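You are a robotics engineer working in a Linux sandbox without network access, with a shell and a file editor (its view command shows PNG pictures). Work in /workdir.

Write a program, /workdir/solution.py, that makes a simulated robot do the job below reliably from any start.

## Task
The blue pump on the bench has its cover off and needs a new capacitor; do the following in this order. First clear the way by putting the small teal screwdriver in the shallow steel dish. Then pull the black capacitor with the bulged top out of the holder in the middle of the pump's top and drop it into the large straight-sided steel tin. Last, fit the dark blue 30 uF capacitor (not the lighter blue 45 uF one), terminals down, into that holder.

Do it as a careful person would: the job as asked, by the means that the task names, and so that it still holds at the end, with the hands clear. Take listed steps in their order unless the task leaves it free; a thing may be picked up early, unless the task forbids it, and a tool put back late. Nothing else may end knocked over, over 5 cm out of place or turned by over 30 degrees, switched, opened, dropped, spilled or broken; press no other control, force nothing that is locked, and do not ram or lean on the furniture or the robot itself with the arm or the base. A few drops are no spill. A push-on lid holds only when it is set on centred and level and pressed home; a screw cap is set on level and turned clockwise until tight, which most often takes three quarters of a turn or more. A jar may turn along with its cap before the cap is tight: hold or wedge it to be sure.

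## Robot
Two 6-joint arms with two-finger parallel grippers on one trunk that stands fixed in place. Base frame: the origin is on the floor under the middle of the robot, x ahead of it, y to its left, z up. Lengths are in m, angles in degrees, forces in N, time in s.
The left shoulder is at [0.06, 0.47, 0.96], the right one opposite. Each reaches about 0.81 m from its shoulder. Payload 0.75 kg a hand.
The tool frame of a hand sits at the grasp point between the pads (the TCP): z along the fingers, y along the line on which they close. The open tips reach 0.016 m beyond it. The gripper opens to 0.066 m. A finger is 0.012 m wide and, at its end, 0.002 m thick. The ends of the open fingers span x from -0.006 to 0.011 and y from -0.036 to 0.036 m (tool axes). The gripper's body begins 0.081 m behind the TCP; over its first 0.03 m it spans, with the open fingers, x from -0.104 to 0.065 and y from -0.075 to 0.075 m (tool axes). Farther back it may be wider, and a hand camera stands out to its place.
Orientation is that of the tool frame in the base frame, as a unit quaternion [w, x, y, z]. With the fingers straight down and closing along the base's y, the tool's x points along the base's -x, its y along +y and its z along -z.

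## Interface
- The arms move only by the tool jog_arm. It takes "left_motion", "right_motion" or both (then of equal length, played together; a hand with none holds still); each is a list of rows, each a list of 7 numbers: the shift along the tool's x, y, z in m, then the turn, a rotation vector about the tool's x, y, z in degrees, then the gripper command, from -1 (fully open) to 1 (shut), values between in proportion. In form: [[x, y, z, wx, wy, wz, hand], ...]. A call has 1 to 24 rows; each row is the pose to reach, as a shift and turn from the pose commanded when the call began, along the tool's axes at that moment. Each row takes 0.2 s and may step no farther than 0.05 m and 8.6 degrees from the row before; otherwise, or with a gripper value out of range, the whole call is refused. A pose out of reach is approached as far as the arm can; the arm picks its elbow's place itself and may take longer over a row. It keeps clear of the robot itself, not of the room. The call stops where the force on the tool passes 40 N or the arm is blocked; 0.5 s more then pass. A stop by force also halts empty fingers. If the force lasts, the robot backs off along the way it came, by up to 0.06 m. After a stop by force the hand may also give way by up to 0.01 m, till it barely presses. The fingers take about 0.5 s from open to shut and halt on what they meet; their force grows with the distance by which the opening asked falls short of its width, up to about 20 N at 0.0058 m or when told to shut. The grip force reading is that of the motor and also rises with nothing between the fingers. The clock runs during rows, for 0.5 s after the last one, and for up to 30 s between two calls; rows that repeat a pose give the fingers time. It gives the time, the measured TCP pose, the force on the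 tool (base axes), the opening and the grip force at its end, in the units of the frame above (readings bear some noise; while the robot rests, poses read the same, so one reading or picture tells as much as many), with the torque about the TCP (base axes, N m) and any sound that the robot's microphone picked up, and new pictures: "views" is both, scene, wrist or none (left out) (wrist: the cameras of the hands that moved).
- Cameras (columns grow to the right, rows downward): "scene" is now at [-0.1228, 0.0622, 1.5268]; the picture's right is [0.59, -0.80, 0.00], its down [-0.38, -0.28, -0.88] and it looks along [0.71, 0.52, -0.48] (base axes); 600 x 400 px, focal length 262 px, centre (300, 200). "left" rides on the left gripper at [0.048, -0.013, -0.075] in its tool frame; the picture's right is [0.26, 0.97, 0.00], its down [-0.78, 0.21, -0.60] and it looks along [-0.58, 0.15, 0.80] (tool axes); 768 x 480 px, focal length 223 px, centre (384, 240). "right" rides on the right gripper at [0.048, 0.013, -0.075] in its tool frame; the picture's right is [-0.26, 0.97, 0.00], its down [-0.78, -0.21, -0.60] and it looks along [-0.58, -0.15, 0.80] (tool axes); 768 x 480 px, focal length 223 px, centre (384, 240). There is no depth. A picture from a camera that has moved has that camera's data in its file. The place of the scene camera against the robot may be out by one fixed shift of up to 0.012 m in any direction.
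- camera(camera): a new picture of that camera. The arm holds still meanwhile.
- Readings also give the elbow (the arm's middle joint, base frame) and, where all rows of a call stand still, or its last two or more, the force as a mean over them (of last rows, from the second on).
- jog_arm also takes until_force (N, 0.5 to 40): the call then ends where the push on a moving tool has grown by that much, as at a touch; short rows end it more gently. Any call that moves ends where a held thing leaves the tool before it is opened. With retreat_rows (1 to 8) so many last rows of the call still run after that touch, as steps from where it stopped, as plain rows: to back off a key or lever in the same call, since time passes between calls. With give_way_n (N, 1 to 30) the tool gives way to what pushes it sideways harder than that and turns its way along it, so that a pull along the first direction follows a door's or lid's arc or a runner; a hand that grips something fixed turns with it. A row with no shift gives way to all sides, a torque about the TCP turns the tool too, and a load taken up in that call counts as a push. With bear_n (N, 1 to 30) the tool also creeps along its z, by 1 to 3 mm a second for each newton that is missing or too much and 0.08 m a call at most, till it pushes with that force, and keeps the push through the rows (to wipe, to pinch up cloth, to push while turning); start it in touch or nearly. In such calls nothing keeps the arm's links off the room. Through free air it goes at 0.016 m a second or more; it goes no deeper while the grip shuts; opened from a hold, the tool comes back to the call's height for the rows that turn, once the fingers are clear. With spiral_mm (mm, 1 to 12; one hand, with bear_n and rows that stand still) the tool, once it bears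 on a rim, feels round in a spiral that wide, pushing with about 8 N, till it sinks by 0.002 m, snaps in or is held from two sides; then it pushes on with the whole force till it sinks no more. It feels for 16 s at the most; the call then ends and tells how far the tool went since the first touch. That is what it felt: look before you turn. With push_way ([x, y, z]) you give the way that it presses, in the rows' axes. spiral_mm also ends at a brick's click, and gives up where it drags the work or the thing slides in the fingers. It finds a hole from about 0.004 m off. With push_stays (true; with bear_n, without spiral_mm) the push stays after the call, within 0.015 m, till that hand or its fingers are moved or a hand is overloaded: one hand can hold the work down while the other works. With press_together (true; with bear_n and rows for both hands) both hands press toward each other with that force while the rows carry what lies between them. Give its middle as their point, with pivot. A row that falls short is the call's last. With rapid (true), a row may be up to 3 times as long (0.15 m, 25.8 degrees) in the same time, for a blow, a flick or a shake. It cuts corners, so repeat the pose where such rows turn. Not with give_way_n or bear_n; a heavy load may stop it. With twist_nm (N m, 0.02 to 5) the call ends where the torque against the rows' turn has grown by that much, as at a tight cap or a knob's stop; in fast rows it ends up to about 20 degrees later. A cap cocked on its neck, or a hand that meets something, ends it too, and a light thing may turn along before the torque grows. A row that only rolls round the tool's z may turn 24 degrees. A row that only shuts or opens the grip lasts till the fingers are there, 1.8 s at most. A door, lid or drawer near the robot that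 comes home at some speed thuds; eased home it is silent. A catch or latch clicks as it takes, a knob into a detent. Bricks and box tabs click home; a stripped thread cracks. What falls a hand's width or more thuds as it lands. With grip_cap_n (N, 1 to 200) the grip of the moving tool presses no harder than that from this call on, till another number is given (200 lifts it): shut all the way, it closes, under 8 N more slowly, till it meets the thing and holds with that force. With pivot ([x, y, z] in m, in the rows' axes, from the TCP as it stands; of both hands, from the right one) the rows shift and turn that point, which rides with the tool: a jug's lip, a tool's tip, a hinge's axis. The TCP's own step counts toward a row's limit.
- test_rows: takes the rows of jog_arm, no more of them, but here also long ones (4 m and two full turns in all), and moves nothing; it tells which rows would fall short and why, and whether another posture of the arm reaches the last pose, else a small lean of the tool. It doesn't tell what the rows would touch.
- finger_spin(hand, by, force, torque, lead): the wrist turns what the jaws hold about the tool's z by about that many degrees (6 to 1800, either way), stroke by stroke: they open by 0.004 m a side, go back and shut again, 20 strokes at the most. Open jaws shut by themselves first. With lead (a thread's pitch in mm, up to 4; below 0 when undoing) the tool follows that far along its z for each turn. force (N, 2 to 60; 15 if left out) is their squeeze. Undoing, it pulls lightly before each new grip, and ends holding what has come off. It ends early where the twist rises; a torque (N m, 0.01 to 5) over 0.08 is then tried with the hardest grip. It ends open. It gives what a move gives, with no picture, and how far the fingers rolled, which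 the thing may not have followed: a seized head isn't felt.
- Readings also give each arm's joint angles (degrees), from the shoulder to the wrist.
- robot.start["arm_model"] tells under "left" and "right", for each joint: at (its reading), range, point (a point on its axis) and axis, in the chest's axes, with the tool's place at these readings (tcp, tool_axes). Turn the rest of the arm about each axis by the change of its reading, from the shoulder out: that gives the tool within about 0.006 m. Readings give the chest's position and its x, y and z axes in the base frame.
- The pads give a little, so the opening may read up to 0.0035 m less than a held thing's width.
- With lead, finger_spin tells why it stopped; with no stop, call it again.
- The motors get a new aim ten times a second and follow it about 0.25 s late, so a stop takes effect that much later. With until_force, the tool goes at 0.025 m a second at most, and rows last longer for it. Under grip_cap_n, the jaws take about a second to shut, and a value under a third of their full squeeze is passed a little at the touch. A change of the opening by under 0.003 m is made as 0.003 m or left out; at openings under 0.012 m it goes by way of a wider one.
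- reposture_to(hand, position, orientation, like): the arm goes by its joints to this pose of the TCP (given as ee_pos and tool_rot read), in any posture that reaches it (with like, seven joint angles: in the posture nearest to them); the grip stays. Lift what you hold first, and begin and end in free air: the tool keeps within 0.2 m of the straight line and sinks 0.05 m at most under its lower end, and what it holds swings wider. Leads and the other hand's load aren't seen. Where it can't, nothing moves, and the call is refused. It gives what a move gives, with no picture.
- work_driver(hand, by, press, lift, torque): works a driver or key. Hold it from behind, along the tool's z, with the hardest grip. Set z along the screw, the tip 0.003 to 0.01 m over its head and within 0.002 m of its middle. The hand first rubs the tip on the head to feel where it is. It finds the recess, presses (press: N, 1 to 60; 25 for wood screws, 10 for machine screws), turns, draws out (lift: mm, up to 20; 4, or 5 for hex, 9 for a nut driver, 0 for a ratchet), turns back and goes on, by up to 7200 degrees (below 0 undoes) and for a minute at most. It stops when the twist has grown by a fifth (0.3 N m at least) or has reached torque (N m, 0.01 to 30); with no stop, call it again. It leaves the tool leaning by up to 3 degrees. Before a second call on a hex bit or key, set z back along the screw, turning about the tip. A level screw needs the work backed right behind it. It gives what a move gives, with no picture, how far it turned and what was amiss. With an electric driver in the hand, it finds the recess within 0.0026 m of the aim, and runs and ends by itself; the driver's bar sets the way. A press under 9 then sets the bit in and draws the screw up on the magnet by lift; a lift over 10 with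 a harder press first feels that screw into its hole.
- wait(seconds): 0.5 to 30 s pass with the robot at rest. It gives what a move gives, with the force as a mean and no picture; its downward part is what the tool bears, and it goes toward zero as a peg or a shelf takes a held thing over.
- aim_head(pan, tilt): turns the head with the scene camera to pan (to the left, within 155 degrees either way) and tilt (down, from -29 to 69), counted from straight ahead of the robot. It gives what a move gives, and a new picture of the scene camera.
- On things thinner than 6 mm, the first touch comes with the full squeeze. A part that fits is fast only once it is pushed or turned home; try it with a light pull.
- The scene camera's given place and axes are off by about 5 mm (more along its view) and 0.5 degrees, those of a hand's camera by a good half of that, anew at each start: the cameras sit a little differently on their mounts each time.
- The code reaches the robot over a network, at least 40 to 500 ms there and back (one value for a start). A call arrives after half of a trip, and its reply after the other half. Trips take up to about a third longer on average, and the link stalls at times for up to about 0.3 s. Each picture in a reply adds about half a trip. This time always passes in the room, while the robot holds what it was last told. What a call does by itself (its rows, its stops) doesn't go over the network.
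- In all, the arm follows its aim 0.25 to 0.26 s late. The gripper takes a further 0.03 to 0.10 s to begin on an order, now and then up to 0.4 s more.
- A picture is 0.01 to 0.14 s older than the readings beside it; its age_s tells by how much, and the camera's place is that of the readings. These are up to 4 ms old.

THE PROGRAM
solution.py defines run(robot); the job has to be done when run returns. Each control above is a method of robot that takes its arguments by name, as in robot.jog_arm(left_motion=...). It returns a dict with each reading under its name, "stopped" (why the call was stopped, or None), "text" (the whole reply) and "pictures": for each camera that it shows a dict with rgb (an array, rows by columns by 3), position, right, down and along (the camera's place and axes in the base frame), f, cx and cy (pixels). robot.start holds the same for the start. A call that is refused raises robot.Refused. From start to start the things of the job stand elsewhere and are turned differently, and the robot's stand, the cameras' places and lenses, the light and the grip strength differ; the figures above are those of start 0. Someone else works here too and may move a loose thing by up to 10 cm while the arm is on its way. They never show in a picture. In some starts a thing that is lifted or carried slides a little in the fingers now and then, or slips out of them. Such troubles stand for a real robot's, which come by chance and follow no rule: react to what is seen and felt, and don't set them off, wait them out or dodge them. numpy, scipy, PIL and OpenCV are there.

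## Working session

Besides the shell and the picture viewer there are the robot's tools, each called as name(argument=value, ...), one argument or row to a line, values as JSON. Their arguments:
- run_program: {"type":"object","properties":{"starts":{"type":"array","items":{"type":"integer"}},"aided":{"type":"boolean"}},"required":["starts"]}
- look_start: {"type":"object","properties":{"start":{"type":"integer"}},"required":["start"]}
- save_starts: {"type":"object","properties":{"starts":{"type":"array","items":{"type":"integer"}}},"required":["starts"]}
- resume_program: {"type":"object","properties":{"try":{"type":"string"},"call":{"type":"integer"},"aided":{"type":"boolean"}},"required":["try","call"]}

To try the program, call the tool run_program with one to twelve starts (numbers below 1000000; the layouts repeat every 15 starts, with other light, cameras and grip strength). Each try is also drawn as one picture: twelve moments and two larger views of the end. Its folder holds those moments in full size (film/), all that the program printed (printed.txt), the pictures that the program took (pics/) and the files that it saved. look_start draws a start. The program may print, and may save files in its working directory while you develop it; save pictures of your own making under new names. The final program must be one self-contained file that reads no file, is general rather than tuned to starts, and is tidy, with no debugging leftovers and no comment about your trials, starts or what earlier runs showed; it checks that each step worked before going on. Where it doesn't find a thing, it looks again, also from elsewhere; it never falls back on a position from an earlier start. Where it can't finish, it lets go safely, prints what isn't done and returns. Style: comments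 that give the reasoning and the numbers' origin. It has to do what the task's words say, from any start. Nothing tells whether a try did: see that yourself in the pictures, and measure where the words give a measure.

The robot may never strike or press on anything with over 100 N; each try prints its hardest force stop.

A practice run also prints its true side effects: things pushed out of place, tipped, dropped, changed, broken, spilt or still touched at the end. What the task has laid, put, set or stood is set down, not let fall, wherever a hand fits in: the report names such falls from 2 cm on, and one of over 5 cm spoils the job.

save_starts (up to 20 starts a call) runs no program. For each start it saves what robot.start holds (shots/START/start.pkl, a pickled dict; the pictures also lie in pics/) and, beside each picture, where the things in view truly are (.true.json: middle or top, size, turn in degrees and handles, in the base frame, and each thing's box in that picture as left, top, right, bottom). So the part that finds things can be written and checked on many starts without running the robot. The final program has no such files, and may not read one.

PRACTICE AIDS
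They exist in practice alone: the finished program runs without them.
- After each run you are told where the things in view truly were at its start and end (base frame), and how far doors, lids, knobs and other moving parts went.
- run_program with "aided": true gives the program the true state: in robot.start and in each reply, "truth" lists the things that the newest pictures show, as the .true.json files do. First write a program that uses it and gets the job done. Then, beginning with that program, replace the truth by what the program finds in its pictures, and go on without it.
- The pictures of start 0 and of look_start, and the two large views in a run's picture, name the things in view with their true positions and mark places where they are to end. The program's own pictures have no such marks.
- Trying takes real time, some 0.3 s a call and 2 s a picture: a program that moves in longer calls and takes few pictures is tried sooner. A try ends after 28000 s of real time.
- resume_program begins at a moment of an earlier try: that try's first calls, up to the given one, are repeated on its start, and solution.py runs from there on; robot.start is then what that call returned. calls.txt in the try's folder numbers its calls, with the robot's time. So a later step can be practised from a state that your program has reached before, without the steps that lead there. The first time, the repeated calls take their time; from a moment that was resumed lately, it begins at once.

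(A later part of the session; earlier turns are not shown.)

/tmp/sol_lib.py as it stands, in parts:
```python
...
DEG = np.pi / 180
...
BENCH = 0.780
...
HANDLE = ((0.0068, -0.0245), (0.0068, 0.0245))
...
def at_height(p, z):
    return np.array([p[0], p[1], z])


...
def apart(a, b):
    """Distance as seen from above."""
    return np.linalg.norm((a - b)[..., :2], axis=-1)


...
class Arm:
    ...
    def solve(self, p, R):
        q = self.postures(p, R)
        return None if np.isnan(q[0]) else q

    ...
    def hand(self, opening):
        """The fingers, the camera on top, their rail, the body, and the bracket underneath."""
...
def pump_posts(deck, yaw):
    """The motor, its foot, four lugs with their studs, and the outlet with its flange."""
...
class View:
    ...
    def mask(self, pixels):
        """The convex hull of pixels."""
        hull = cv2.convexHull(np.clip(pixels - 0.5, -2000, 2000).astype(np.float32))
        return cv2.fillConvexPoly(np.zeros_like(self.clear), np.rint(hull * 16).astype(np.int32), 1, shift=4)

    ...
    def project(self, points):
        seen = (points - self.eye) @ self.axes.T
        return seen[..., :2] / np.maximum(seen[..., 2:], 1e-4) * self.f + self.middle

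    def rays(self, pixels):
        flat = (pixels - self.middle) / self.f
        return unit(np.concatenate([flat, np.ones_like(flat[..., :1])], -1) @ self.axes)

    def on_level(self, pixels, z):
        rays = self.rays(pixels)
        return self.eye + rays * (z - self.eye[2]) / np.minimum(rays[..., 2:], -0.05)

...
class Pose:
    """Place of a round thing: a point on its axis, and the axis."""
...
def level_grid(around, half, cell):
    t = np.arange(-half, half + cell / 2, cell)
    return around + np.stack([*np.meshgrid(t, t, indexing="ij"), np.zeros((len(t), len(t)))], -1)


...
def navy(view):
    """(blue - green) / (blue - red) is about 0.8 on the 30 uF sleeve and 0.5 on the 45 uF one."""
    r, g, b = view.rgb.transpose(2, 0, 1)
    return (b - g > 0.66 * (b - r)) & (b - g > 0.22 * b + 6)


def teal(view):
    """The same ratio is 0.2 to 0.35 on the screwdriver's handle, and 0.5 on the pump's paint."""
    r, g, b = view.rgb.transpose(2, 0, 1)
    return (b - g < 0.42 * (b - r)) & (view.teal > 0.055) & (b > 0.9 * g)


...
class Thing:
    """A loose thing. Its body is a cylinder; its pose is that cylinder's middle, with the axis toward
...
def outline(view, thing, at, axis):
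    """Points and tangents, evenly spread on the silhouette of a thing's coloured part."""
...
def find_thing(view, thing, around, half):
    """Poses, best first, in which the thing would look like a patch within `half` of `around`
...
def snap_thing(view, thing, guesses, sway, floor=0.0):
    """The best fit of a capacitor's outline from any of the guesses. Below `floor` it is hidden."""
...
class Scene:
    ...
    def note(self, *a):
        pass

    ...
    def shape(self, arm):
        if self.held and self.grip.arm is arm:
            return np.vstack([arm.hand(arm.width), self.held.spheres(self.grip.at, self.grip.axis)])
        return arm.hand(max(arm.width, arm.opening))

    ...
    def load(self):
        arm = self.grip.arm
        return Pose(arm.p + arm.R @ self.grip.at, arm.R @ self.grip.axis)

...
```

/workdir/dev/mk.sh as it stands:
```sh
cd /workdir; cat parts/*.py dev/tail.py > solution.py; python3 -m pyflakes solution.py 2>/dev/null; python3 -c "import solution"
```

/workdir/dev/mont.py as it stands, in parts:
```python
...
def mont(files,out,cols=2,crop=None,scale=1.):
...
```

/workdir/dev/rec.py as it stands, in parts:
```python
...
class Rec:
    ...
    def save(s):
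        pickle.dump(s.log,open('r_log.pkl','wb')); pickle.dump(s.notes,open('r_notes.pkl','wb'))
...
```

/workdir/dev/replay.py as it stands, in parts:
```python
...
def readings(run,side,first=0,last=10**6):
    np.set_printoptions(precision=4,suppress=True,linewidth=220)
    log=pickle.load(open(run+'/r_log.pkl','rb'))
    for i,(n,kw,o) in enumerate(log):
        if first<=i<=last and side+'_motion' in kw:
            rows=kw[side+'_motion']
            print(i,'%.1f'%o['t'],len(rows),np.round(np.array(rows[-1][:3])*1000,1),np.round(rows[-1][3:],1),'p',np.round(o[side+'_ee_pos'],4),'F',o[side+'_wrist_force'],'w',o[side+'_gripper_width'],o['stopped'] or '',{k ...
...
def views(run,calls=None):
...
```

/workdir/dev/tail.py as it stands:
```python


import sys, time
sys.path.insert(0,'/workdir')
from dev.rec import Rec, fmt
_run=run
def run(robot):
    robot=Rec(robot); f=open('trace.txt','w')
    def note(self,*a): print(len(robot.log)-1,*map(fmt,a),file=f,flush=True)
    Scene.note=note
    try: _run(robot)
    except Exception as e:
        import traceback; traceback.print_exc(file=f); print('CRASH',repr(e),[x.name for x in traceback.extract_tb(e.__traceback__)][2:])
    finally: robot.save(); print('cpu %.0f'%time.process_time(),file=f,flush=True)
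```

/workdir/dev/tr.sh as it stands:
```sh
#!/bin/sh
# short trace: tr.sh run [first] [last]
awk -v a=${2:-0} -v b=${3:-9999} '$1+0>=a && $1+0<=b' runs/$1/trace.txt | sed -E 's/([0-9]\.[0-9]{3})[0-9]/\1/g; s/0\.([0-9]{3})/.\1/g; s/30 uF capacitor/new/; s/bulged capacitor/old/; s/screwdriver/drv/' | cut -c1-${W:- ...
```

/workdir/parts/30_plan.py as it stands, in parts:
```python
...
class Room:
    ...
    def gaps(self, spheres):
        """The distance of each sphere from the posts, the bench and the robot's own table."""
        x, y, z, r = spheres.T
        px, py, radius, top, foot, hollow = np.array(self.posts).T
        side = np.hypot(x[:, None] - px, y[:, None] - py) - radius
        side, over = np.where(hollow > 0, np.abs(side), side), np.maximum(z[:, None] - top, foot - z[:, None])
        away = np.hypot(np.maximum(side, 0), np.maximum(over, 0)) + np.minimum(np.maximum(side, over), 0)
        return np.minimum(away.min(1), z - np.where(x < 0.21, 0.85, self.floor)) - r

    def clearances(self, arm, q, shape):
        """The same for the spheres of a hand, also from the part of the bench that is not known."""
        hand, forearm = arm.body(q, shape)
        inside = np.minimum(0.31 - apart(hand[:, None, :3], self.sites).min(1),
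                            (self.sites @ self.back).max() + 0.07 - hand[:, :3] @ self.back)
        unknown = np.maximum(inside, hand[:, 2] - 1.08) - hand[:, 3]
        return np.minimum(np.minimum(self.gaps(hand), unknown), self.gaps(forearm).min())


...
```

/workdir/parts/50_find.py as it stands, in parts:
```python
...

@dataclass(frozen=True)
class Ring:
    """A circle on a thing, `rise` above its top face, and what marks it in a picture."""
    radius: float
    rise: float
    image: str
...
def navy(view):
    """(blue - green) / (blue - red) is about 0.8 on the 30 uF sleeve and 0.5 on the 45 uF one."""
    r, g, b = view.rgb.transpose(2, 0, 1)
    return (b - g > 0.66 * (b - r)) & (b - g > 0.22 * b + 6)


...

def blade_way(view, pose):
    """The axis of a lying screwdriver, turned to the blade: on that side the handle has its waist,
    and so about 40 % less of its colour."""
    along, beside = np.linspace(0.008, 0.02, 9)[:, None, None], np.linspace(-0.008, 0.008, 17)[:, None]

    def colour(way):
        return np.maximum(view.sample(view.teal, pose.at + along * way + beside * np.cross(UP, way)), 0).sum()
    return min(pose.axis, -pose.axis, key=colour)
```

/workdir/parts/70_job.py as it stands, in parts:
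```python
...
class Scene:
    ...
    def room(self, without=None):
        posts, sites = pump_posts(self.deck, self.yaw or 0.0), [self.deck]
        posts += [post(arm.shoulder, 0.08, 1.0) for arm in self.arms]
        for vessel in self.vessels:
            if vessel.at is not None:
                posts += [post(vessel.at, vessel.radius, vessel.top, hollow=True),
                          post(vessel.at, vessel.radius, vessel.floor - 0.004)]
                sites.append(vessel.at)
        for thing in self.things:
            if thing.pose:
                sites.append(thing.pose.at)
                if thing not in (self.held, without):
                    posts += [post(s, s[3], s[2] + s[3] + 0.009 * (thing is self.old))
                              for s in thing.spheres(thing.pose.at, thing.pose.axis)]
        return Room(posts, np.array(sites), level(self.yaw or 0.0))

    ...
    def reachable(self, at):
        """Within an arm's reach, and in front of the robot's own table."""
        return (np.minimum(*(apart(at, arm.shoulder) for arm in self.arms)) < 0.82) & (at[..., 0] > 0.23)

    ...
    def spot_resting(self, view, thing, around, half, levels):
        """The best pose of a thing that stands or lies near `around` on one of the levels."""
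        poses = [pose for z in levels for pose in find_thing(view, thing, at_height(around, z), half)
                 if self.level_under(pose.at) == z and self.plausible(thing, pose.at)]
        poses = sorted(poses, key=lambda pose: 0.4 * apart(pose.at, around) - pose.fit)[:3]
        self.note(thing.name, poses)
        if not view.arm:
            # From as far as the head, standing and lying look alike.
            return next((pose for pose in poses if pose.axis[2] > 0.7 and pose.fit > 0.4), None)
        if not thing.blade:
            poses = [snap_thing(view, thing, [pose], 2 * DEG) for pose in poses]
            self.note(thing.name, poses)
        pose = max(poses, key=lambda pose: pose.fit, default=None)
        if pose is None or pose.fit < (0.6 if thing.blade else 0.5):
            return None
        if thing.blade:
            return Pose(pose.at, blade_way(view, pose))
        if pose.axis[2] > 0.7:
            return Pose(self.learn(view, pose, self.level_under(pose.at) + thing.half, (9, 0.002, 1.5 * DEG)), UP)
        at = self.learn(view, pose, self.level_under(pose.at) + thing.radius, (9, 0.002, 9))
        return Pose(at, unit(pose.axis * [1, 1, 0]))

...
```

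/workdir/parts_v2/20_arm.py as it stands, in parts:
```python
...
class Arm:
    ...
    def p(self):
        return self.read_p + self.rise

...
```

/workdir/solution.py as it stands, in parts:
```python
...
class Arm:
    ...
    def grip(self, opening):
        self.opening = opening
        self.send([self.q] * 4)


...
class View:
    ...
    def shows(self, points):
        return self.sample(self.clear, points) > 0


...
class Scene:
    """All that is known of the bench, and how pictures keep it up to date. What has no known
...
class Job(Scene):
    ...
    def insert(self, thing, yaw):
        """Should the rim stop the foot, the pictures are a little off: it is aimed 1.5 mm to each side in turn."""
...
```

View /workdir/pics/m.png

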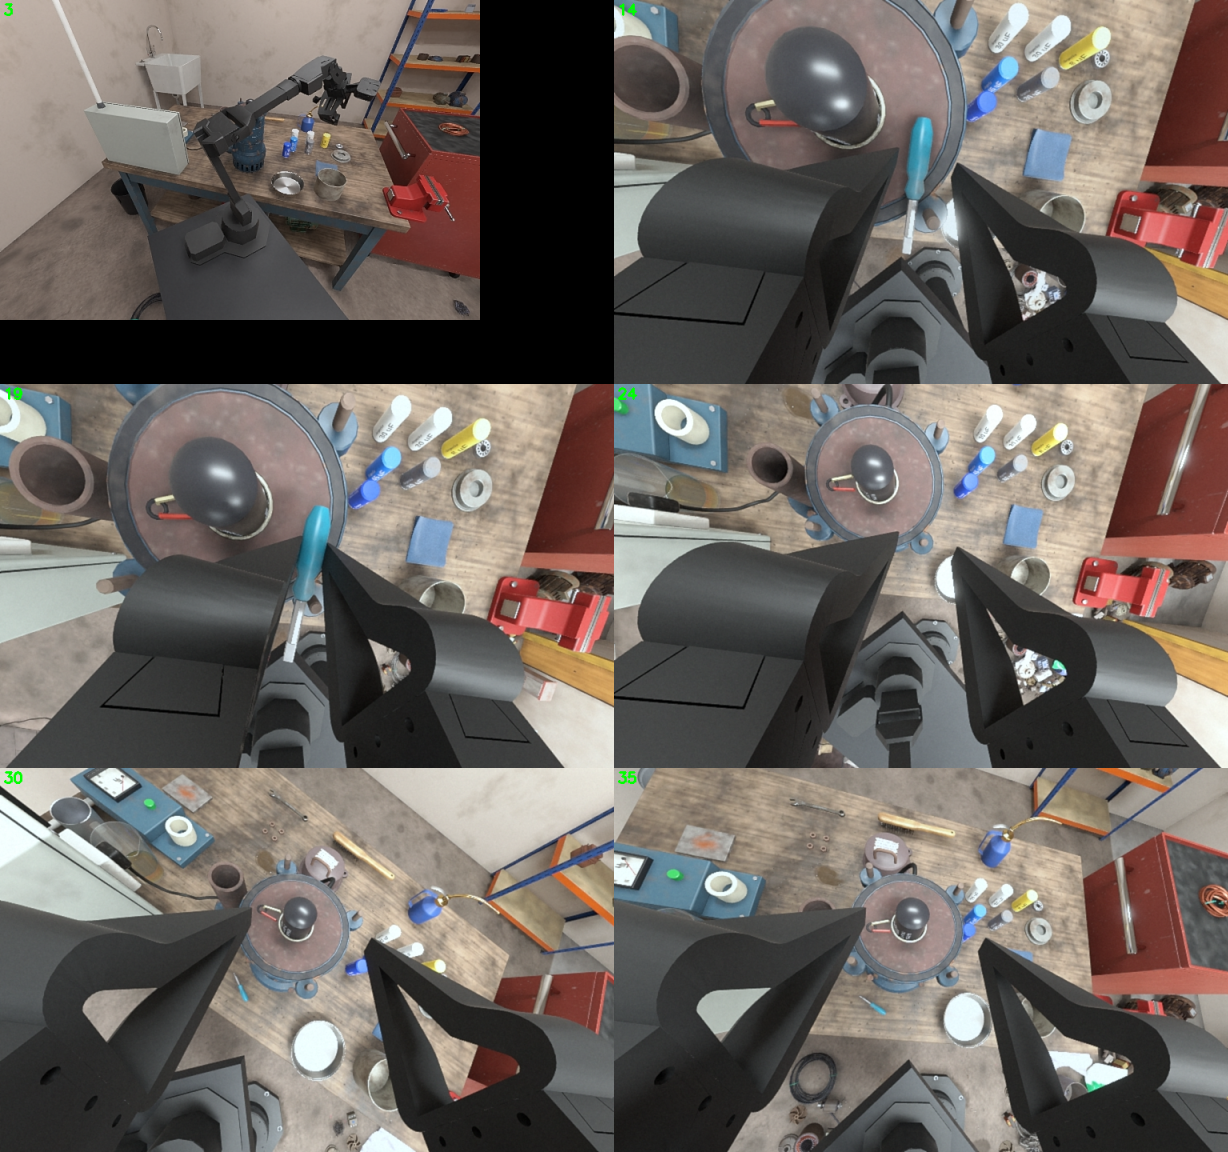

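```bash
cd /workdir && W=170 dev/tr.sh 020_start14 | grep -v "^[0-9]* \(deck\|foot\)" | head -50; python3 -c "
from dev.replay import *
log=pickle.load(open('runs/020_start14/r_log.pkl','rb'))
for i,l in enumerate(log):
    if l[2].get('stopped'): readings('runs/020_start14','right',i-5,i); print()
V={v.i:v for v in views('runs/020_start0',[30,35,24])}
def tri(obs):
    A=np.zeros((3,3)); b=np.zeros(3)
    for i,px in obs:
        v=V[i]; d=v.rays(np.array(px,float)); M=np.eye(3)-np.outer(d,d); A+=M; b+=M@v.eye
    return np.linalg.solve(A,b)
for z in (.75,.8): print([V[i].on_level(np.array(p,float),z) for i,p in ((35,(367,365)),(30,(309,361)),(24,(365,285)))])
print(tri([(35,(367,365)),(30,(309,361)),(24,(365,285))]))
"
```

```text
1 pump (0.80 [.550 .020 1.093] [.000 .000 1.000])
2 survey dish (0.62 [.456 -.166 .812] [.000 .000 1.000])
2 survey tin (0.66 [.449 -.347 .880] [.000 .000 1.000])
2 new ((0.93 [.588 -.269 .821] [.000 .000 1.000]) (0.92 [.620 -.282 .800] [-.939 .342 .000]))
5 in vessel drv 0.00
5 drv ((0.87 [.545 -.020 1.099] [1.000 .000 .000]) (0.51 [.796 -.233 .786] [.766 .642 .000]) (0.23 [.598 -.050 1.099] [-.939 .342 .000]))
5 plan 4.20 3.10 1.10 right 124.00 True [.456 -.166 .792] 0.00 -48.00
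9 drv ((0.86 [.537 -.015 1.099] [1.000 .000 .000]))
9 plan 3.96 2.84 1.12 right 124.00 True [.456 -.166 .792] 0.00 -48.00
11 drv ((0.87 [.536 -.011 1.099] [1.000 .000 .000]))
13 drv ((0.89 [.535 -.009 1.099] [1.000 .000 .000]) (0.06 [.479 .094 .786] [.342 .939 .000]))
19 slid 0.00
19 plan 1.30 0.00 1.30 right 124.00 True [.456 -.166 .792] 0.00 -48.00
22 dish 0.23 0.59 [.439 -.147 .825]
22 plan 1.22 0.00 1.22 right 124.00 True [.438 -.146 .792] 0.00 -48.00
24 dish 0.43 0.72 [.440 -.146 .825]
30 dish 0.69 0.69 [.437 -.144 .827]
30 in vessel drv 2.84
30 plan 4.91 3.62 1.29 right 16.00 True [.449 -.347 .785] 0.03 -66.00
36 holder old 0.55 [.001 .003 -.001] [-.001 .002 1.000]
36 plan 4.87 3.58 1.29 right 16.00 True [.449 -.347 .785] 0.03 -66.00
38 holder old 0.77 [.000 .001 -.005] [.003 .004 1.000]
40 holder old 0.63 [.001 .001 -.003] [-.016 -.000 .999]
44 trouble the right arm was stopped in row 3 (right hand): the held thing left the tool; the commanded pose is now the measured one
46 plan 5.15 3.84 1.31 right 16.00 True [.449 -.347 .785] 0.03 -60.00
48 holder old 0.72 [.002 .003 -.007] [-.002 .007 1.000]
48 plan 5.29 3.92 1.37 right 16.00 True [.449 -.347 .785] 0.03 -66.00
51 holder old 0.56 [.001 .002 -.000] [-.000 .002 1.000]
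53 holder old 0.71 [.001 .001 -.005] [-.008 .002 1.000]
59 load 0.78 [-.030 -.000 .013] [.960 .001 -.278]
59 slid 2.62
60 plan 1.33 0.00 1.33 right 16.19 True [.449 -.347 .785] 0.03 -60.03
65 load 0.85 [-.031 .000 .011] [.952 .015 -.303]
65 tin 0.55 1.00 [.459 -.329 .869]
65 plan 1.14 0.00 1.14 right 17.69 True [.459 -.329 .785] 0.03 -48.32
67 load 0.83 [-.031 .000 .010] [.946 .014 -.321]
67 tin 0.45 1.00 [.459 -.329 .870]
72 tin 0.81 1.00 [.459 -.328 .869]
72 in vessel old 0.93
72 plan 5.83 1.03 0.58 right 44.00 False [.418 .111 .780] 0.00 48.00
74 new ((0.96 [.584 -.245 .821] [.000 .000 1.000]) (0.68 [.601 -.254 .800] [-.866 .500 .000]))
74 new ((0.88 [.584 -.244 .821] [-.007 .005 1.000]) (0.37 [.616 -.263 .748] [-.870 .492 -.002]))
74 plan 5.72 0.92 0.58 right 44.00 False [.418 .111 .780] 0.00 48.00
79 new ((0.96 [.583 -.244 .821] [.000 .000 1.000]) (0.68 [.601 -.258 .800] [-.819 .573 .000]))
79 new ((0.89 [.584 -.245 .819] [-.001 .003 1.000]) (0.31 [.608 -.263 .769] [-.820 .572 -.005]))
82 new ((0.94 [.583 -.244 .821] [.000 .000 1.000]) (0.63 [.603 -.256 .800] [-.819 .573 .000]))
82 new ((0.92 [.585 -.245 .819] [-.001 .002 1.000]) (0.10 [.606 -.256 .807] [-.820 .572 .000]))
88 load 0.42 [-.039 .004 .050] [.704 -.010 -.710]
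88 slid 0.00
88 plan 5.46 0.00 0.64 right 44.00 False [.418 .111 .780] 0.00 48.00
39 93.9 4 [-14.1  -3.1  37.4] [ 0.3 -0.2  0.2 -0.8] p [0.5483 0.0301 1.1172] F [-19.5, -13.3, -4.9] w 0.061  
41 96.0 2 [ 1.5  2.5 11.6] [-0.4 -0.1  0.4 -0.8] p [0.5583 0.0379 1.1169] F [-19.5, -16.9, -6.3] w 0.061  
42 97.1 1 [ 8.9 -1.  -9.2] [-0.   1.4 -0.3 -0.8] p [0.5567 0.0399 1.1094] F [17.9, 15.7, 3.5] w 0.061  
43 98.9 4 [0. 0. 0.] [0. 0. 0. 1.] p [0.5563 0.0402 1.1094] F [18.8, 15.8, 4.0] w 0.0386  
44 101.1 3 [13.1  5.5  1.3] [-0.6 -1.4  0.4  1. ] p [0.5581 0.0387 1.1385] F [-4.3, -5.3, -2.9] w 0.0 stopped in row 3 (right hand): the held thing left the tool; the commanded pose is now the measured one 

84 176.4 1 [ 1.8 -3.8  0.9] [ 0.5  0.1  0.9 -0.8] p [ 0.5937 -0.2506  0.8699] F [-13.0, -9.3, 2.8] w 0.0608  
85 178.2 4 [0. 0. 0.] [0. 0. 0. 1.] p [ 0.5944 -0.2507  0.87  ] F [-1.5, -1.0, 3.9] w 0.0386  
86 179.7 3 [ 38.    1.1 -28.9] [0.6 0.1 1.8 1. ] p [ 0.5926 -0.2538  0.8908] F [-2.2, -0.9, -9.1] w 0.0386  
87 180.7 1 [ 7.5 -2.3 -6.8] [0.6 0.5 0.3 1. ] p [ 0.5938 -0.2529  0.9033] F [-1.0, -2.0, -7.3] w 0.0397  
89 186.3 5 [ 101.1   10.5 -131.6] [-2.1 -0.5  2.4  1. ] p [ 0.5941 -0.2512  0.9146] F [1.1, 1.0, 0.3] w 0.0 stopped in row 1 (right hand): the held thing left the tool; the commanded pose is now the measured one 

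[array([0.1524, 0.631 , 0.75  ]), array([0.1616, 0.6228, 0.75  ]), array([0.1699, 0.62  , 0.75  ])]
[array([0.1595, 0.6444, 0.8   ]), array([0.171, 0.634, 0.8  ]), array([0.1802, 0.633 , 0.8   ])]
[0.1236 0.5717 0.5392]
```

```bash
cd /workdir && cat > dev/slips.py <<'E'
import pickle,glob,os,sys,numpy as np
np.set_printoptions(precision=3,suppress=True,linewidth=200)
for run in sorted(glob.glob('runs/'+(sys.argv[1] if len(sys.argv)>1 else '0')+'*')):
    if not os.path.exists(run+'/r_log.pkl'): continue
    log=pickle.load(open(run+'/r_log.pkl','rb')); held={}
    for i,(n,kw,o) in enumerate(log):
        for s in ('left','right'):
            if s+'_motion' not in kw: continue
            w=o[s+'_gripper_width']; p=np.array(o[s+'_ee_pos']); shut=kw[s+'_motion'][-1][-1]>.99
            if not shut: held.pop(s,None); continue
            if s not in held:
                if w>.005: held[s]=[(i,o['t'],p,w,o[s+'_gripper_force'])]
                continue
            h=held[s]; h.append((i,o['t'],p,w,o[s+'_gripper_force']))
            if w<.005:
                print(run[5:],s,'at',h[0][2],' '.join('| %d t%.1f dz%.0f dxy%.0f w%.1f f%.0f'%(a,t-h[0][1],(q-h[0][2])[2]*1e3,np.linalg.norm((q-h[0][2])[:2])*1e3,ww*1e3,f) for a,t,q,ww,f in h[-4:])); held.pop(s)
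E
python3 dev/slips.py
```

```text
010_start5 left at [0.32  0.84  1.116] | 41 t0.0 dz0 dxy0 w39.8 f33 | 42 t2.4 dz53 dxy1 w0.0 f20
010_start9 left at [0.521 0.263 1.128] | 39 t0.0 dz0 dxy0 w38.8 f34 | 40 t2.4 dz53 dxy1 w0.0 f25
012_start5 left at [0.331 0.785 1.103] | 13 t0.0 dz0 dxy0 w13.1 f33 | 14 t1.2 dz14 dxy3 w2.3 f0
020_start0 left at [0.327 0.79  1.113] | 17 t0.0 dz0 dxy0 w12.9 f20 | 18 t1.2 dz29 dxy3 w12.9 f20 | 20 t2.4 dz80 dxy33 w13.8 f0 | 21 t3.5 dz80 dxy34 w0.0 f16
020_start14 right at [0.556 0.04  1.109] | 43 t0.0 dz0 dxy0 w38.6 f32 | 44 t2.2 dz29 dxy2 w0.0 f25
020_start14 right at [ 0.594 -0.251  0.87 ] | 85 t0.0 dz0 dxy0 w38.6 f33 | 86 t1.5 dz21 dxy4 w38.6 f33 | 87 t2.5 dz33 dxy2 w39.7 f0 | 89 t8.1 dz45 dxy1 w0.0 f26
```

```bash
cd /workdir && cp -r parts parts_v3 && python3 -c "
from dev.replay import *
drv=Thing('screwdriver', 0.0068, 0.0245, HANDLE, teal, 'teal', 0.06, 55 * DEG, None, blade=0.040)
ims=[]
for v in views('runs/020_start0',[30,35,40,44,49,54]):
    P=find_thing(v,drv,np.array([.31,.84,BENCH]),.55)
    print(v.i,fmt(P[:3]))
    x,y=v.project(np.array([.189,.789,.787])).astype(int)
    a=np.clip(v.rgb,0,255).astype(np.uint8); b=a.copy(); b[teal(v)&(v.clear>0)]=(255,0,0)
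    ims+=[np.pad(c,((40,40),(40,40),(0,0)))[y:y+80,x:x+80] for c in (a,b)]
mont(ims,'pics/m.png',cols=6,scale=2)
"
```

```text
30 ((0.90 [0.1836 0.7997 0.7868] [-0.2588 0.9659 0.0000]))
35 ((0.87 [0.1792 0.8012 0.7868] [-0.2588 0.9659 0.0000]) (0.52 [0.6477 0.8401 0.7868] [0.1736 0.9848 0.0000]) (0.19 [-0.0874 0.7889 0.7868] [-0.8192 0.5736 0.0000]))
40 ((0.89 [0.1844 0.7972 0.7868] [-0.2588 0.9659 0.0000]))
44 ((0.86 [0.1827 0.8004 0.7868] [-0.2588 0.9659 0.0000]))
49 ((0.85 [0.1788 0.8014 0.7868] [-0.2588 0.9659 0.0000]) (0.50 [0.6486 0.8382 0.7868] [0.0000 1.0000 0.0000]) (0.22 [-0.0876 0.7882 0.7868] [-0.8660 0.5000 0.0000]))
54 ((0.84 [0.1837 0.7976 0.7868] [-0.2588 0.9659 0.0000]) (0.09 [0.1661 1.3371 0.7868] [-0.1736 0.9848 0.0000]))
```

```bash
cd /workdir && python3 - <<'E'
from dev.ed import sub
sub('30','''@dataclass
class Room:
    """What there is to keep clear of. Only round the job's own `sites`, and hardly farther `back`
    than they, is the bench taken to be free; elsewhere the hand stays above the tallest thing on
    it, the 1.07 m switch box."""''','''def over_table(at):
    """The robot's own table, with 4 cm to spare."""
    return (at[..., 0] < 0.21) & (np.abs(at[..., 1]) < 0.67)


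@dataclass
class Room:
    """What there is to keep clear of. Only round the job's own `sites` (x, y, radius), and hardly
    farther `back` than they, is the bench taken to be free; elsewhere the hand stays above the
    tallest thing on it, the 1.07 m switch box."""''')
sub('30','np.where(x < 0.21, 0.85, self.floor)','np.where(over_table(spheres), 0.85, self.floor)')
sub('30','''np.minimum(0.31 - apart(hand[:, None, :3], self.sites).min(1),''','''np.minimum((self.sites[:, 2] - apart(hand[:, None, :3], self.sites)).max(1),''')
sub('70','''pump_posts(self.deck, self.yaw or 0.0), [self.deck]''','''pump_posts(self.deck, self.yaw or 0.0), [at_height(self.deck, 0.31)]''')
sub('70','sites.append(vessel.at)','sites.append(at_height(vessel.at, 0.31))')
sub('70','sites.append(thing.pose.at)','sites.append(at_height(thing.pose.at, 0.17))')
sub('70','''        """Within an arm's reach, and in front of the robot's own table."""
        return (np.minimum(*(apart(at, arm.shoulder) for arm in self.arms)) < 0.82) & (at[..., 0] > 0.23)''',
'''        return (np.minimum(*(apart(at, arm.shoulder) for arm in self.arms)) < 0.82) & (at[..., 0] > 0) & ~over_table(at)''')
sub('50','(b - g > 0.66 * (b - r))','(b - g > 0.68 * (b - r))')
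sub('50','is about 0.8 on the 30 uF sleeve and 0.5 on the 45 uF one','is 0.70 to 0.85 on the 30 uF sleeve and 0.5 to 0.65 on the 45 uF one')
sub('50','''def blade_way(''','''def fit_capacitor(view, thing, guesses):
    """Good fits near the guesses; as a neighbour may have spoilt those, each is also tried 1 cm
    to all sides. The 45 uF one has much the same outline, but hardly a sixth of it looks navy."""
    poses = [snap_thing(view, thing, [Pose(guess.at + shift, guess.axis)], 2 * DEG)
             for guess in guesses for shift in level_grid(np.zeros(3), 0.01, 0.01).reshape(-1, 3)]
    colour = thing.colour(view) & view.clear

    def share(pose):
        pixels = view.project(outline(view, thing, pose.at, pose.axis)[0])
        return (colour & view.mask(pixels)).sum() / max(cv2.contourArea(pixels.astype(np.float32)), 1)
    return [pose for pose in poses if pose.fit > 0.6 and share(pose) > 0.22]


def blade_way(''')
sub('70','''            poses = [snap_thing(view, thing, [pose], 2 * DEG) for pose in poses]
            self.note(thing.name, poses)
        pose = max(poses, key=lambda pose: pose.fit, default=None)
        if pose is None or pose.fit < (0.6 if thing.blade else 0.5):
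            return None''','''            poses = fit_capacitor(view, thing, poses + [thing.pose] * bool(thing.pose))
        pose = max(poses, key=lambda pose: pose.fit, default=None)
        self.note(thing.name, len(poses), pose)
        if pose is None or pose.fit < 0.6:
            return None''')
E
cat > dev/t36.py <<'E'
from dev.t34 import *
import time
def full(d):
    v=mk(d); r=v.rgb[...,0]; v.pixels=np.stack(np.meshgrid(np.arange(r.shape[1]), np.arange(r.shape[0])), -1) + 0.5; return v
bad=0; t=time.time(); sh=[]
for d in D:
    v=full(d); p=d['p']
    G=sorted(find_thing(v,new,at_height(p.at,BENCH),.14),key=lambda g:-g.fit)[:3]
    F=fit_capacitor(v,new,G); f=max(F,key=lambda f:f.fit,default=None)
    if f is None or np.linalg.norm(f.at-p.at)>.003: print(d['run'],d['i'],fmt(p) if 0 else round(p.fit,2),f and (round(f.fit,2),np.round(f.at-p.at,3),np.round(f.axis,1)))
    if 'other' in d:
        F=[f for f in fit_capacitor(v,new,[d['other']]) if apart(f.at,p.at)>.03]
        if F: print('  45 taken',d['run'],d['i'],max(f.fit for f in F))
print((time.time()-t)/len(D))
E
python3 -m dev.t36
```

```text
runs/010_start9 23 1.0 (np.float32(0.83), array([ 0.04, -0.01, -0.03]), array([-0.9,  0.3, -0. ]))
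runs/012_start9 23 1.0 (np.float32(0.88), array([ 0.04, -0.01, -0.03]), array([-0.9,  0.3, -0. ]))
runs/020_start3 33 1.0 (np.float32(1.0), array([ 0.03, -0.  , -0.02]), array([-1. ,  0.1, -0. ]))
0.2470856515260843
```

```bash
cd /workdir && python3 - <<'E'
from dev.ed import sub
sub('50','''    def share(pose):
        pixels = view.project(outline(view, thing, pose.at, pose.axis)[0])
        return (colour & view.mask(pixels)).sum() / max(cv2.contourArea(pixels.astype(np.float32)), 1)
    return [pose for pose in poses if pose.fit > 0.6 and share(pose) > 0.22]''','''    def sound(pose):
        points = outline(view, thing, pose.at, pose.axis)[0]
        shape = view.mask(view.project(points)) & view.clear
        return view.shows(points).mean() > 0.6 and (colour & shape).sum() > 0.22 * shape.sum()
    return [pose for pose in poses if pose.fit > 0.6 and sound(pose)]''')
E
python3 -m dev.t36
cat > dev/fault_tail.py <<'E'


import sys, time
sys.path.insert(0,'/workdir')
from dev.rec import Rec, fmt
import hashlib
_run=run
class Faulty(Rec):
    """Practice only: slackens the grip once, when the load has gone a given way."""
    job=None
    def jog_arm(s,**kw):
        job=s.job; key=[k for k in kw if k.endswith('_motion')][0]
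        if job.held and s.faults and job.held is job.things[s.faults[0][0]]:
            rows=kw[key]; arm=job.grip.arm
            gone=s.gone+np.cumsum(np.linalg.norm(np.diff(np.r_[[[0,0,0]],np.array(rows)[:,:3]],axis=0),axis=1))
            if gone[-1]>s.faults[0][1]:
                k=int(np.argmax(gone>s.faults[0][1])); s.faults.pop(0); s.gone=0
                last=rows[k][:6]; slack=1-2*(arm.width+.008)/.066
                kw={key:rows[:min(k+1,14)]+[last+[1.]]*2+[last+[slack]]*4+[last+[1.]]*3}
                o=s._r.jog_arm(**kw); o['stopped']=o['stopped'] or 'stopped: FAULT'
                s.log.append(('jog_arm',kw,o)); return o
            s.gone=gone[-1]
        elif not job.held: s.gone=0
        o=s._r.jog_arm(**kw); s.log.append(('jog_arm',kw,o)); return o
def run(robot):
    robot=Faulty(robot); f=open('trace.txt','w')
    rnd=np.random.default_rng(int(hashlib.md5(np.asarray(robot.start['pictures']['scene']['rgb']).tobytes()).hexdigest()[:8],16)+SEED)
    robot.faults=[(k,rnd.uniform(*r)) for k,r in FAULTS]; robot.gone=0
    print('FAULTS',[(k,round(d,3)) for k,d in robot.faults])
    init=Job.__init__
    def ini(self,*a): init(self,*a); robot.job=self
    Job.__init__=ini
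    def note(self,*a): print(len(robot.log)-1,*map(fmt,a),file=f,flush=True)
    Scene.note=note
    try: _run(robot)
    except Exception as e:
        import traceback; traceback.print_exc(file=f); print('CRASH',repr(e),[x.name for x in traceback.extract_tb(e.__traceback__)][2:])
    finally: robot.save(); print('cpu %.0f'%time.process_time(),file=f,flush=True)
E
cat > dev/mkf.sh <<'E'
#!/bin/sh
# mkf.sh "[(thing,(lo,hi)),...]" seed
cd /workdir; cat parts/*.py dev/fault_tail.py > solution.py; echo "FAULTS=$1; SEED=${2:-0}" >> solution.py
E
sh dev/mk.sh
```

```text
runs/008_start1 32 1.0 None
runs/008_start19 26 0.87 (np.float32(0.8), array([ 0.02,  0.01, -0.02]), array([1. , 0.3, 0. ]))
runs/008_start42 32 0.77 (np.float32(0.65), array([ 0.05,  0.01, -0.05]), array([ 1. ,  0.1, -0. ]))
runs/008_start51 30 0.98 (np.float32(0.89), array([ 0.05, -0.  , -0.05]), array([-0.,  0.,  1.]))
runs/010_start5 31 1.0 None
runs/010_start9 20 1.0 (np.float32(0.81), array([ 0.03, -0.01, -0.02]), array([-0.9,  0.5, -0. ]))
runs/010_start9 23 1.0 None
runs/010_start9 26 0.98 (np.float32(0.83), array([ 0.03, -0.01, -0.02]), array([-0.9,  0.4, -0. ]))
runs/012_start9 20 1.0 (np.float32(0.7), array([ 0.03, -0.01, -0.03]), array([-1. ,  0.3, -0. ]))
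runs/012_start9 23 1.0 None
runs/012_start9 26 0.9 (np.float32(0.69), array([ 0.03, -0.01, -0.03]), array([-1. ,  0.2, -0. ]))
runs/016_start7 60 0.94 None
runs/017_start2 21 0.92 (np.float32(0.85), array([ 0.04, -0.02, -0.04]), array([0., 0., 1.]))
runs/017_start2 47 0.96 (np.float32(0.68), array([ 0.01,  0.  , -0.01]), array([1. , 0.3, 0. ]))
runs/017_start7 59 0.8 None
runs/020_start10 23 1.0 None
runs/020_start12 36 1.0 None
runs/020_start12 44 1.0 (np.float32(0.76), array([ 0.02,  0.  , -0.02]), array([ 1. ,  0.1, -0. ]))
runs/020_start3 33 1.0 None
runs/020_start5 54 0.98 None
0.2863291066426497
```

run_program(
  starts=[0,10,12,4,8,11,13,9],
)

```text
start 0: the program ran to its end; ended at 146 s after 101 calls; force stops 0; side effects: none; picture: runs/021_start0/film.png
truly, at the start (base frame, m): small screwdriver middle [0.321, 0.775, 1.1], turned -135.0 degrees; nut dish middle [0.375, 0.585, 0.801], turned -53.0 degrees; bulged capacitor middle [0.318, 0.841, 1.094], turned 175.0 degrees; scrap tin middle [0.53, 0.479, 0.825], turned -46.0 degrees; new dark blue thirty microfarad capacitor middle [0.532, 0.788, 0.822], turned -93.0 degrees; blue submersible pump middle [0.292, 0.87, 0.947], turned 135.0 degrees; blue pump cord middle [0.226, 1.003, 0.897]; blue pump plug middle [0.005, 1.065, 0.95], turned 135.0 degrees
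truly, at the end (base frame, m): small screwdriver middle [0.373, 0.586, 0.801], turned 139.0 degrees; nut dish middle [0.375, 0.585, 0.801], turned -53.0 degrees; bulged capacitor middle [0.531, 0.48, 0.829], turned 51.0 degrees; scrap tin middle [0.53, 0.479, 0.825], turned -46.0 degrees; new dark blue thirty microfarad capacitor middle [0.317, 0.843, 1.091], turned -130.0 degrees
truly, parts that move: blue pump impeller turns from 0 (shut) to 360 (open) degrees: 0 at the start, 0 to 0 on the way, 0 at the end; vice jaw slides from 0 (shut) to 80 (open) mm: 0 at the start, 0 to 0 on the way, 0 at the end; inner race of the new bearing turns from 0 (shut) to 360 (open) degrees: -0 at the start, -0 to -0 on the way, -0 at the end
All three steps are done.

start 10: the program ran to its end; ended at 417 s after 160 calls; force stops 0; side effects: small screwdriver on the floor; picture: runs/021_start10/film.png
truly, at the start (base frame, m): small screwdriver middle [0.463, 0.775, 1.1], turned -135.0 degrees; nut dish middle [0.522, 0.632, 0.801], turned -49.0 degrees; bulged capacitor middle [0.46, 0.841, 1.094], turned 175.0 degrees; scrap tin middle [0.647, 0.5, 0.825], turned -162.0 degrees; new dark blue thirty microfarad capacitor middle [0.712, 0.759, 0.822], turned -161.0 degrees; blue submersible pump middle [0.433, 0.87, 0.947], turned 135.0 degrees; blue pump cord middle [0.367, 1.003, 0.897]
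truly, at the end (base frame, m): small screwdriver middle [0.238, 0.266, 0.007], turned 174.0 degrees; nut dish middle [0.522, 0.632, 0.801], turned -49.0 degrees; bulged capacitor middle [0.46, 0.841, 1.094], turned 175.0 degrees; scrap tin middle [0.647, 0.5, 0.825], turned -162.0 degrees; new dark blue thirty microfarad capacitor middle [0.712, 0.759, 0.822], turned -161.0 degrees
Trying again, as the dish is not where it was.
Trying again, as the dish is not where it was.
Trying again, as not found: dish.
Trying again, as the left arm was stopped in row 4 (left hand): the held thing left the tool; the commanded pose is now the measured one.
Trying again, as not found: screwdriver.
Trying again, as not found: screwdriver.
Trying again, as not found: screwdriver.
Trying again, as not found: screwdriver.
Trying again, as not found: screwdriver.
Trying again, as not found: screwdriver.
Trying again, as not found: screwdriver.
Trying again, as not found: screwdriver.
Not done: put the screwdriver in the dish; drop the bulged capacitor into the tin; fit the 30 uF capacitor.

start 12: the program ran to its end; ended at 252 s after 162 calls; force stops 0; side effects: none; picture: runs/021_start12/film.png
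truly, at the start (base frame, m): small screwdriver middle [0.475, 0.121, 1.1], turned 180.0 degrees; nut dish middle [0.393, -0.057, 0.801], turned 72.0 degrees; bulged capacitor middle [0.52, 0.17, 1.094], turned 130.0 degrees; scrap tin middle [0.421, -0.231, 0.825], turned 91.0 degrees; new dark blue thirty microfarad capacitor middle [0.541, -0.017, 0.822], turned 43.0 degrees; vice jaw middle [0.42, -0.605, 0.85], slid to 0.0 (shut 0.0, open 0.08); blue pump cord middle [0.569, 0.35, 0.897]; vice screw bar middle [0.42, -0.68, 0.826], turned to -0.0 degrees (shut 0.0, open 200.0); blue submersible pump middle [0.522, 0.209, 0.947], turned 90.0 degrees
truly, at the end (base frame, m): small screwdriver middle [0.392, -0.059, 0.801], turned 144.0 degrees; nut dish middle [0.393, -0.057, 0.801], turned 72.0 degrees; bulged capacitor middle [0.42, -0.227, 0.829], turned -173.0 degrees; scrap tin middle [0.421, -0.231, 0.825], turned 91.0 degrees; new dark blue thirty microfarad capacitor middle [0.519, 0.172, 1.091], turned 35.0 degrees; blue pump cord middle [0.569, 0.35, 0.897]; vice jaw middle [0.42, -0.605, 0.85], slid to 0.0 (shut 0.0, open 0.08); oil jug middle [0.502, 0.65, 0.838], turned 90.0 degrees; blue submersible pump middle [0.522, 0.209, 0.947], turned 90.0 degrees; vice screw bar middle [0.42, -0.68, 0.826], turned to -0.0 degrees (shut 0.0, open 200.0)
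truly, parts that move: vice jaw slides from 0 (shut) to 80 (open) mm: 0 at the start, 0 to 0 on the way, 0 at the end; vice screw bar turns from 0 (shut) to 200 (open) degrees: -0 at the start, -0 to -0 on the way, -0 at the end; blue pump impeller turns from 0 (shut) to 360 (open) degrees: 0 at the start, 0 to 0 on the way, -0 at the end; inner race of the new bearing turns from 0 (shut) to 360 (open) degrees: -0 at the start, -0 to -0 on the way, -0 at the end
Trying again, as the left arm was stopped in row 3 (left hand): the held thing left the tool; the commanded pose is now the measured one.
All three steps are done.

start 4: the program ran to its end; ended at 377 s after 193 calls; force stops 0; side effects: none; picture: runs/021_start4/film.png
truly, at the start (base frame, m): small screwdriver middle [0.525, 0.221, 1.1], turned 180.0 degrees; nut dish middle [0.435, 0.08, 0.801], turned 90.0 degrees; bulged capacitor middle [0.57, 0.27, 1.094], turned 130.0 degrees; scrap tin middle [0.476, -0.132, 0.825], turned -96.0 degrees; new dark blue thirty microfarad capacitor middle [0.575, 0.133, 0.822], turned 116.0 degrees; vice jaw middle [0.47, -0.505, 0.85], slid to 0.0 (shut 0.0, open 0.08); vice screw bar middle [0.47, -0.58, 0.826], turned to -0.0 degrees (shut 0.0, open 200.0); blue submersible pump middle [0.572, 0.309, 0.947], turned 90.0 degrees; blue pump cord middle [0.619, 0.45, 0.897]
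truly, at the end (base frame, m): small screwdriver middle [0.435, 0.078, 0.801], turned 171.0 degrees; nut dish middle [0.434, 0.08, 0.801], turned 90.0 degrees; bulged capacitor middle [0.474, -0.134, 0.829], turned 63.0 degrees; scrap tin middle [0.476, -0.132, 0.825], turned -96.0 degrees; new dark blue thirty microfarad capacitor middle [0.51, 0.167, 0.8], turned -139.0 degrees; vice jaw middle [0.47, -0.505, 0.85], slid to 0.0 (shut 0.0, open 0.08); blue pump cord middle [0.619, 0.45, 0.897]; blue submersible pump middle [0.572, 0.309, 0.947], turned 90.0 degrees; vice screw bar middle [0.47, -0.58, 0.826], turned to -0.0 degrees (shut 0.0, open 200.0)
truly, parts that move: vice jaw slides from 0 (shut) to 80 (open) mm: 0 at the start, 0 to 0 on the way, 0 at the end; vice screw bar turns from 0 (shut) to 200 (open) degrees: -0 at the start, -0 to -0 on the way, -0 at the end; blue pump impeller turns from 0 (shut) to 360 (open) degrees: 0 at the start, 0 to 0 on the way, 0 at the end; inner race of the new bearing turns from 0 (shut) to 360 (open) degrees: -0 at the start, -0 to -0 on the way, -0 at the end
Trying again, as the left arm was stopped in row 3 (left hand): the held thing left the tool; the commanded pose is now the measured one.
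Trying again, as the left arm was stopped in row 1 (left hand): the held thing left the tool; the commanded pose is now the measured one.
Trying again, as the 30 uF capacitor is not where it was.
Trying again, as no way is found to move the 30 uF capacitor.
Trying again, as no way is found to move the 30 uF capacitor.
Trying again, as not found: 30 uF capacitor.
Trying again, as no way is found to move the 30 uF capacitor.
Trying again, as no way is found to move the 30 uF capacitor.
Trying again, as not found: 30 uF capacitor.
Trying again, as no way is found to move the 30 uF capacitor.
Trying again, as no way is found to move the 30 uF capacitor.
Trying again, as not found: 30 uF capacitor.
Trying again, as no way is found to move the 30 uF capacitor.
Not done: fit the 30 uF capacitor.

start 8: the program ran to its end; ended at 228 s after 81 calls; force stops 0; side effects: none; picture: runs/021_start8/film.png
truly, at the start (base frame, m): small screwdriver middle [0.321, 0.775, 1.1], turned -135.0 degrees; nut dish middle [0.378, 0.617, 0.801], turned 61.0 degrees; bulged capacitor middle [0.318, 0.841, 1.094], turned 175.0 degrees; scrap tin middle [0.478, 0.453, 0.825], turned 165.0 degrees; new dark blue thirty microfarad capacitor middle [0.615, 0.694, 0.822], turned -110.0 degrees
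truly, at the end (base frame, m): small screwdriver middle [0.335, 0.802, 1.1], turned -135.0 degrees; nut dish middle [0.378, 0.617, 0.801], turned 61.0 degrees; bulged capacitor middle [0.318, 0.841, 1.094], turned 175.0 degrees; scrap tin middle [0.478, 0.453, 0.825], turned 165.0 degrees; new dark blue thirty microfarad capacitor middle [0.615, 0.694, 0.822], turned -110.0 degrees
Trying again, as the screwdriver has moved.
Trying again, as no way is found to move the screwdriver.
Trying again, as no way is found to move the screwdriver.
Trying again, as not found: screwdriver.
Trying again, as no way is found to move the screwdriver.
Trying again, as no way is found to move the screwdriver.
Trying again, as not found: screwdriver.
Trying again, as no way is found to move the screwdriver.
Trying again, as no way is found to move the screwdriver.
Trying again, as not found: screwdriver.
Trying again, as no way is found to move the screwdriver.
Trying again, as no way is found to move the screwdriver.
Not done: put the screwdriver in the dish; drop the bulged capacitor into the tin; fit the 30 uF capacitor.

start 11: the program ran to its end; ended at 184 s after 107 calls; force stops 0; side effects: none; picture: runs/021_start11/film.png
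truly, at the start (base frame, m): small screwdriver middle [0.392, 0.705, 1.1], turned -135.0 degrees; nut dish middle [0.45, 0.559, 0.801], turned -144.0 degrees; bulged capacitor middle [0.389, 0.771, 1.094], turned 175.0 degrees; scrap tin middle [0.559, 0.373, 0.825], turned -20.0 degrees; new dark blue thirty microfarad capacitor middle [0.593, 0.651, 0.822], turned 101.0 degrees; blue submersible pump middle [0.363, 0.8, 0.947], turned 135.0 degrees
truly, at the end (base frame, m): small screwdriver middle [0.446, 0.565, 0.801], turned -144.0 degrees; nut dish middle [0.45, 0.559, 0.801], turned -144.0 degrees; bulged capacitor middle [0.582, 0.379, 0.832], turned 22.0 degrees; scrap tin middle [0.56, 0.373, 0.825], turned -20.0 degrees; new dark blue thirty microfarad capacitor middle [0.388, 0.771, 1.091], turned 93.0 degrees; blue submersible pump middle [0.363, 0.8, 0.947], turned 135.0 degrees
truly, parts that move: blue pump impeller turns from 0 (shut) to 360 (open) degrees: 0 at the start, 0 to 0 on the way, 0 at the end; vice jaw slides from 0 (shut) to 80 (open) mm: 0 at the start, 0 to 0 on the way, 0 at the end; inner race of the new bearing turns from 0 (shut) to 360 (open) degrees: -0 at the start, -0 to -0 on the way, -0 at the end
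Trying again, as the left arm was stopped in row 1 (left hand): the held thing left the tool; the commanded pose is now the measured one.
All three steps are done.

start 13: the program ran to its end; ended at 478 s after 243 calls; force stops 0; side effects: none; picture: runs/021_start13/film.png
truly, at the start (base frame, m): nut dish middle [0.449, 0.627, 0.801], turned -125.0 degrees; scrap tin middle [0.587, 0.503, 0.825], turned -107.0 degrees; new dark blue thirty microfarad capacitor middle [0.649, 0.692, 0.822], turned -93.0 degrees
truly, at the end (base frame, m): small screwdriver middle [0.443, 0.631, 0.801], turned -96.0 degrees; nut dish middle [0.449, 0.627, 0.801], turned -125.0 degrees; bulged capacitor middle [0.591, 0.493, 0.829], turned 44.0 degrees; scrap tin middle [0.587, 0.503, 0.825], turned -107.0 degrees; new dark blue thirty microfarad capacitor middle [0.39, 0.842, 1.091], turned -51.0 degrees
truly, parts that move: blue pump impeller turns from 0 (shut) to 360 (open) degrees: 0 at the start, 0 to 0 on the way, 0 at the end; vice jaw slides from 0 (shut) to 80 (open) mm: 0 at the start, 0 to 0 on the way, 0 at the end; inner race of the new bearing turns from 0 (shut) to 360 (open) degrees: -0 at the start, -0 to -0 on the way, -0 at the end
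Trying again, as the dish is not where it was.
Trying again, as the tin is not where it was.
Trying again, as the 30 uF capacitor is not where it was.
Trying again, as the 30 uF capacitor is not where it was.
Trying again, as not found: 30 uF capacitor.
Trying again, as the 30 uF capacitor is not where it was.
Trying again, as the 30 uF capacitor is not where it was.
Trying again, as not found: 30 uF capacitor.
Trying again, as the 30 uF capacitor is not where it was.
Trying again, as the 30 uF capacitor is not where it was.
Trying again, as not found: 30 uF capacitor.
Trying again, as the left arm was stopped in row 5 (left hand): the held thing left the tool; the commanded pose is now the measured one.
Trying again, as the 30 uF capacitor is not where it was.
Not done: fit the 30 uF capacitor.

start 9: the program ran to its end; ended at 175 s after 76 calls; force stops 11, the hardest at 47 N; side effects: none; picture: runs/021_start9/film.png
truly, at the start (base frame, m): small screwdriver middle [0.475, 0.221, 1.1], turned 180.0 degrees; nut dish middle [0.369, 0.075, 0.801], turned -165.0 degrees; bulged capacitor middle [0.52, 0.27, 1.094], turned 130.0 degrees; scrap tin middle [0.399, -0.112, 0.825], turned 71.0 degrees; new dark blue thirty microfarad capacitor middle [0.568, 0.01, 0.822], turned -115.0 degrees; vice jaw middle [0.42, -0.505, 0.85], slid to 0.0 (shut 0.0, open 0.08); vice screw bar middle [0.42, -0.58, 0.826], turned to -0.0 degrees (shut 0.0, open 200.0); blue submersible pump middle [0.522, 0.309, 0.947], turned 90.0 degrees; blue pump cord middle [0.569, 0.45, 0.897]
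truly, at the end (base frame, m): small screwdriver middle [0.37, 0.073, 0.801], turned -147.0 degrees; nut dish middle [0.369, 0.075, 0.801], turned -165.0 degrees; bulged capacitor middle [0.547, -0.045, 0.8], turned 23.0 degrees; scrap tin middle [0.399, -0.112, 0.825], turned 71.0 degrees; new dark blue thirty microfarad capacitor middle [0.568, 0.01, 0.822], turned -115.0 degrees; blue pump capacitor holder top [0.52, 0.27, 1.049], turned 90.0 degrees; blue pump plug middle [0.456, 0.65, 0.95], turned 90.0 degrees; vice jaw middle [0.42, -0.505, 0.85], slid to 0.0 (shut 0.0, open 0.08); blue pump cord middle [0.569, 0.45, 0.897]; blue submersible pump middle [0.522, 0.309, 0.947], turned 90.0 degrees; vice screw bar middle [0.42, -0.58, 0.826], turned to -0.0 degrees (shut 0.0, open 200.0)
truly, parts that move: vice jaw slides from 0 (shut) to 80 (open) mm: 0 at the start, 0 to 0 on the way, 0 at the end; vice screw bar turns from 0 (shut) to 200 (open) degrees: -0 at the start, -0 to -0 on the way, -0 at the end; blue pump impeller turns from 0 (shut) to 360 (open) degrees: 0 at the start, 0 to 0 on the way, 0 at the end; green test key slides from 0 (shut) to 4 (open) mm: -0 at the start, -0 to -0 on the way, -0 at the end
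Trying again, as the left arm was stopped in row 9 (left hand): the held thing left the tool; the commanded pose is now the measured one.
Trying again, as the left arm was stopped in row 5 (left hand): the force on the tool passed its limit at 40 N (the readings are from after the stop); the commanded pose is now the measured one.
Trying again, as the left arm was stopped in row 4 (left hand): the force on the tool passed its limit at 40 N (the readings are from after the stop); the commanded pose is now the measured one.
Trying again, as the left arm was stopped in row 4 (left hand): the force on the tool passed its limit at 40 N (the readings are from after the stop); the commanded pose is now the measured one.
Trying again, as the left arm was stopped in row 4 (left hand): the force on the tool passed its limit at 45 N (the readings are from after the stop); the commanded pose is now the measured one.
Trying again, as the left arm was stopped in row 3 (left hand): the force on the tool passed its limit at 42 N (the readings are from after the stop); the commanded pose is now the measured one.
Trying again, as the left arm was stopped in row 3 (left hand): the force on the tool passed its limit at 47 N (the readings are from after the stop); the commanded pose is now the measured one.
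Trying again, as the left arm was stopped in row 4 (left hand): the force on the tool passed its limit at 40 N (the readings are from after the stop); the commanded pose is now the measured one.
Trying again, as the left arm was stopped in row 3 (left hand): the force on the tool passed its limit at 44 N (the readings are from after the stop); the commanded pose is now the measured one.
Trying again, as the left arm was stopped in row 4 (left hand): the force on the tool passed its limit at 40 N (the readings are from after the stop); the commanded pose is now the measured one.
Trying again, as the left arm was stopped in row 3 (left hand): the force on the tool passed its limit at 47 N (the readings are from after the stop); the commanded pose is now the measured one.
Trying again, as the left arm was stopped in row 4 (left hand): the force on the tool passed its limit at 46 N (the readings are from after the stop); the commanded pose is now the measured one.
Not done: drop the bulged capacitor into the tin; fit the 30 uF capacitor.
```

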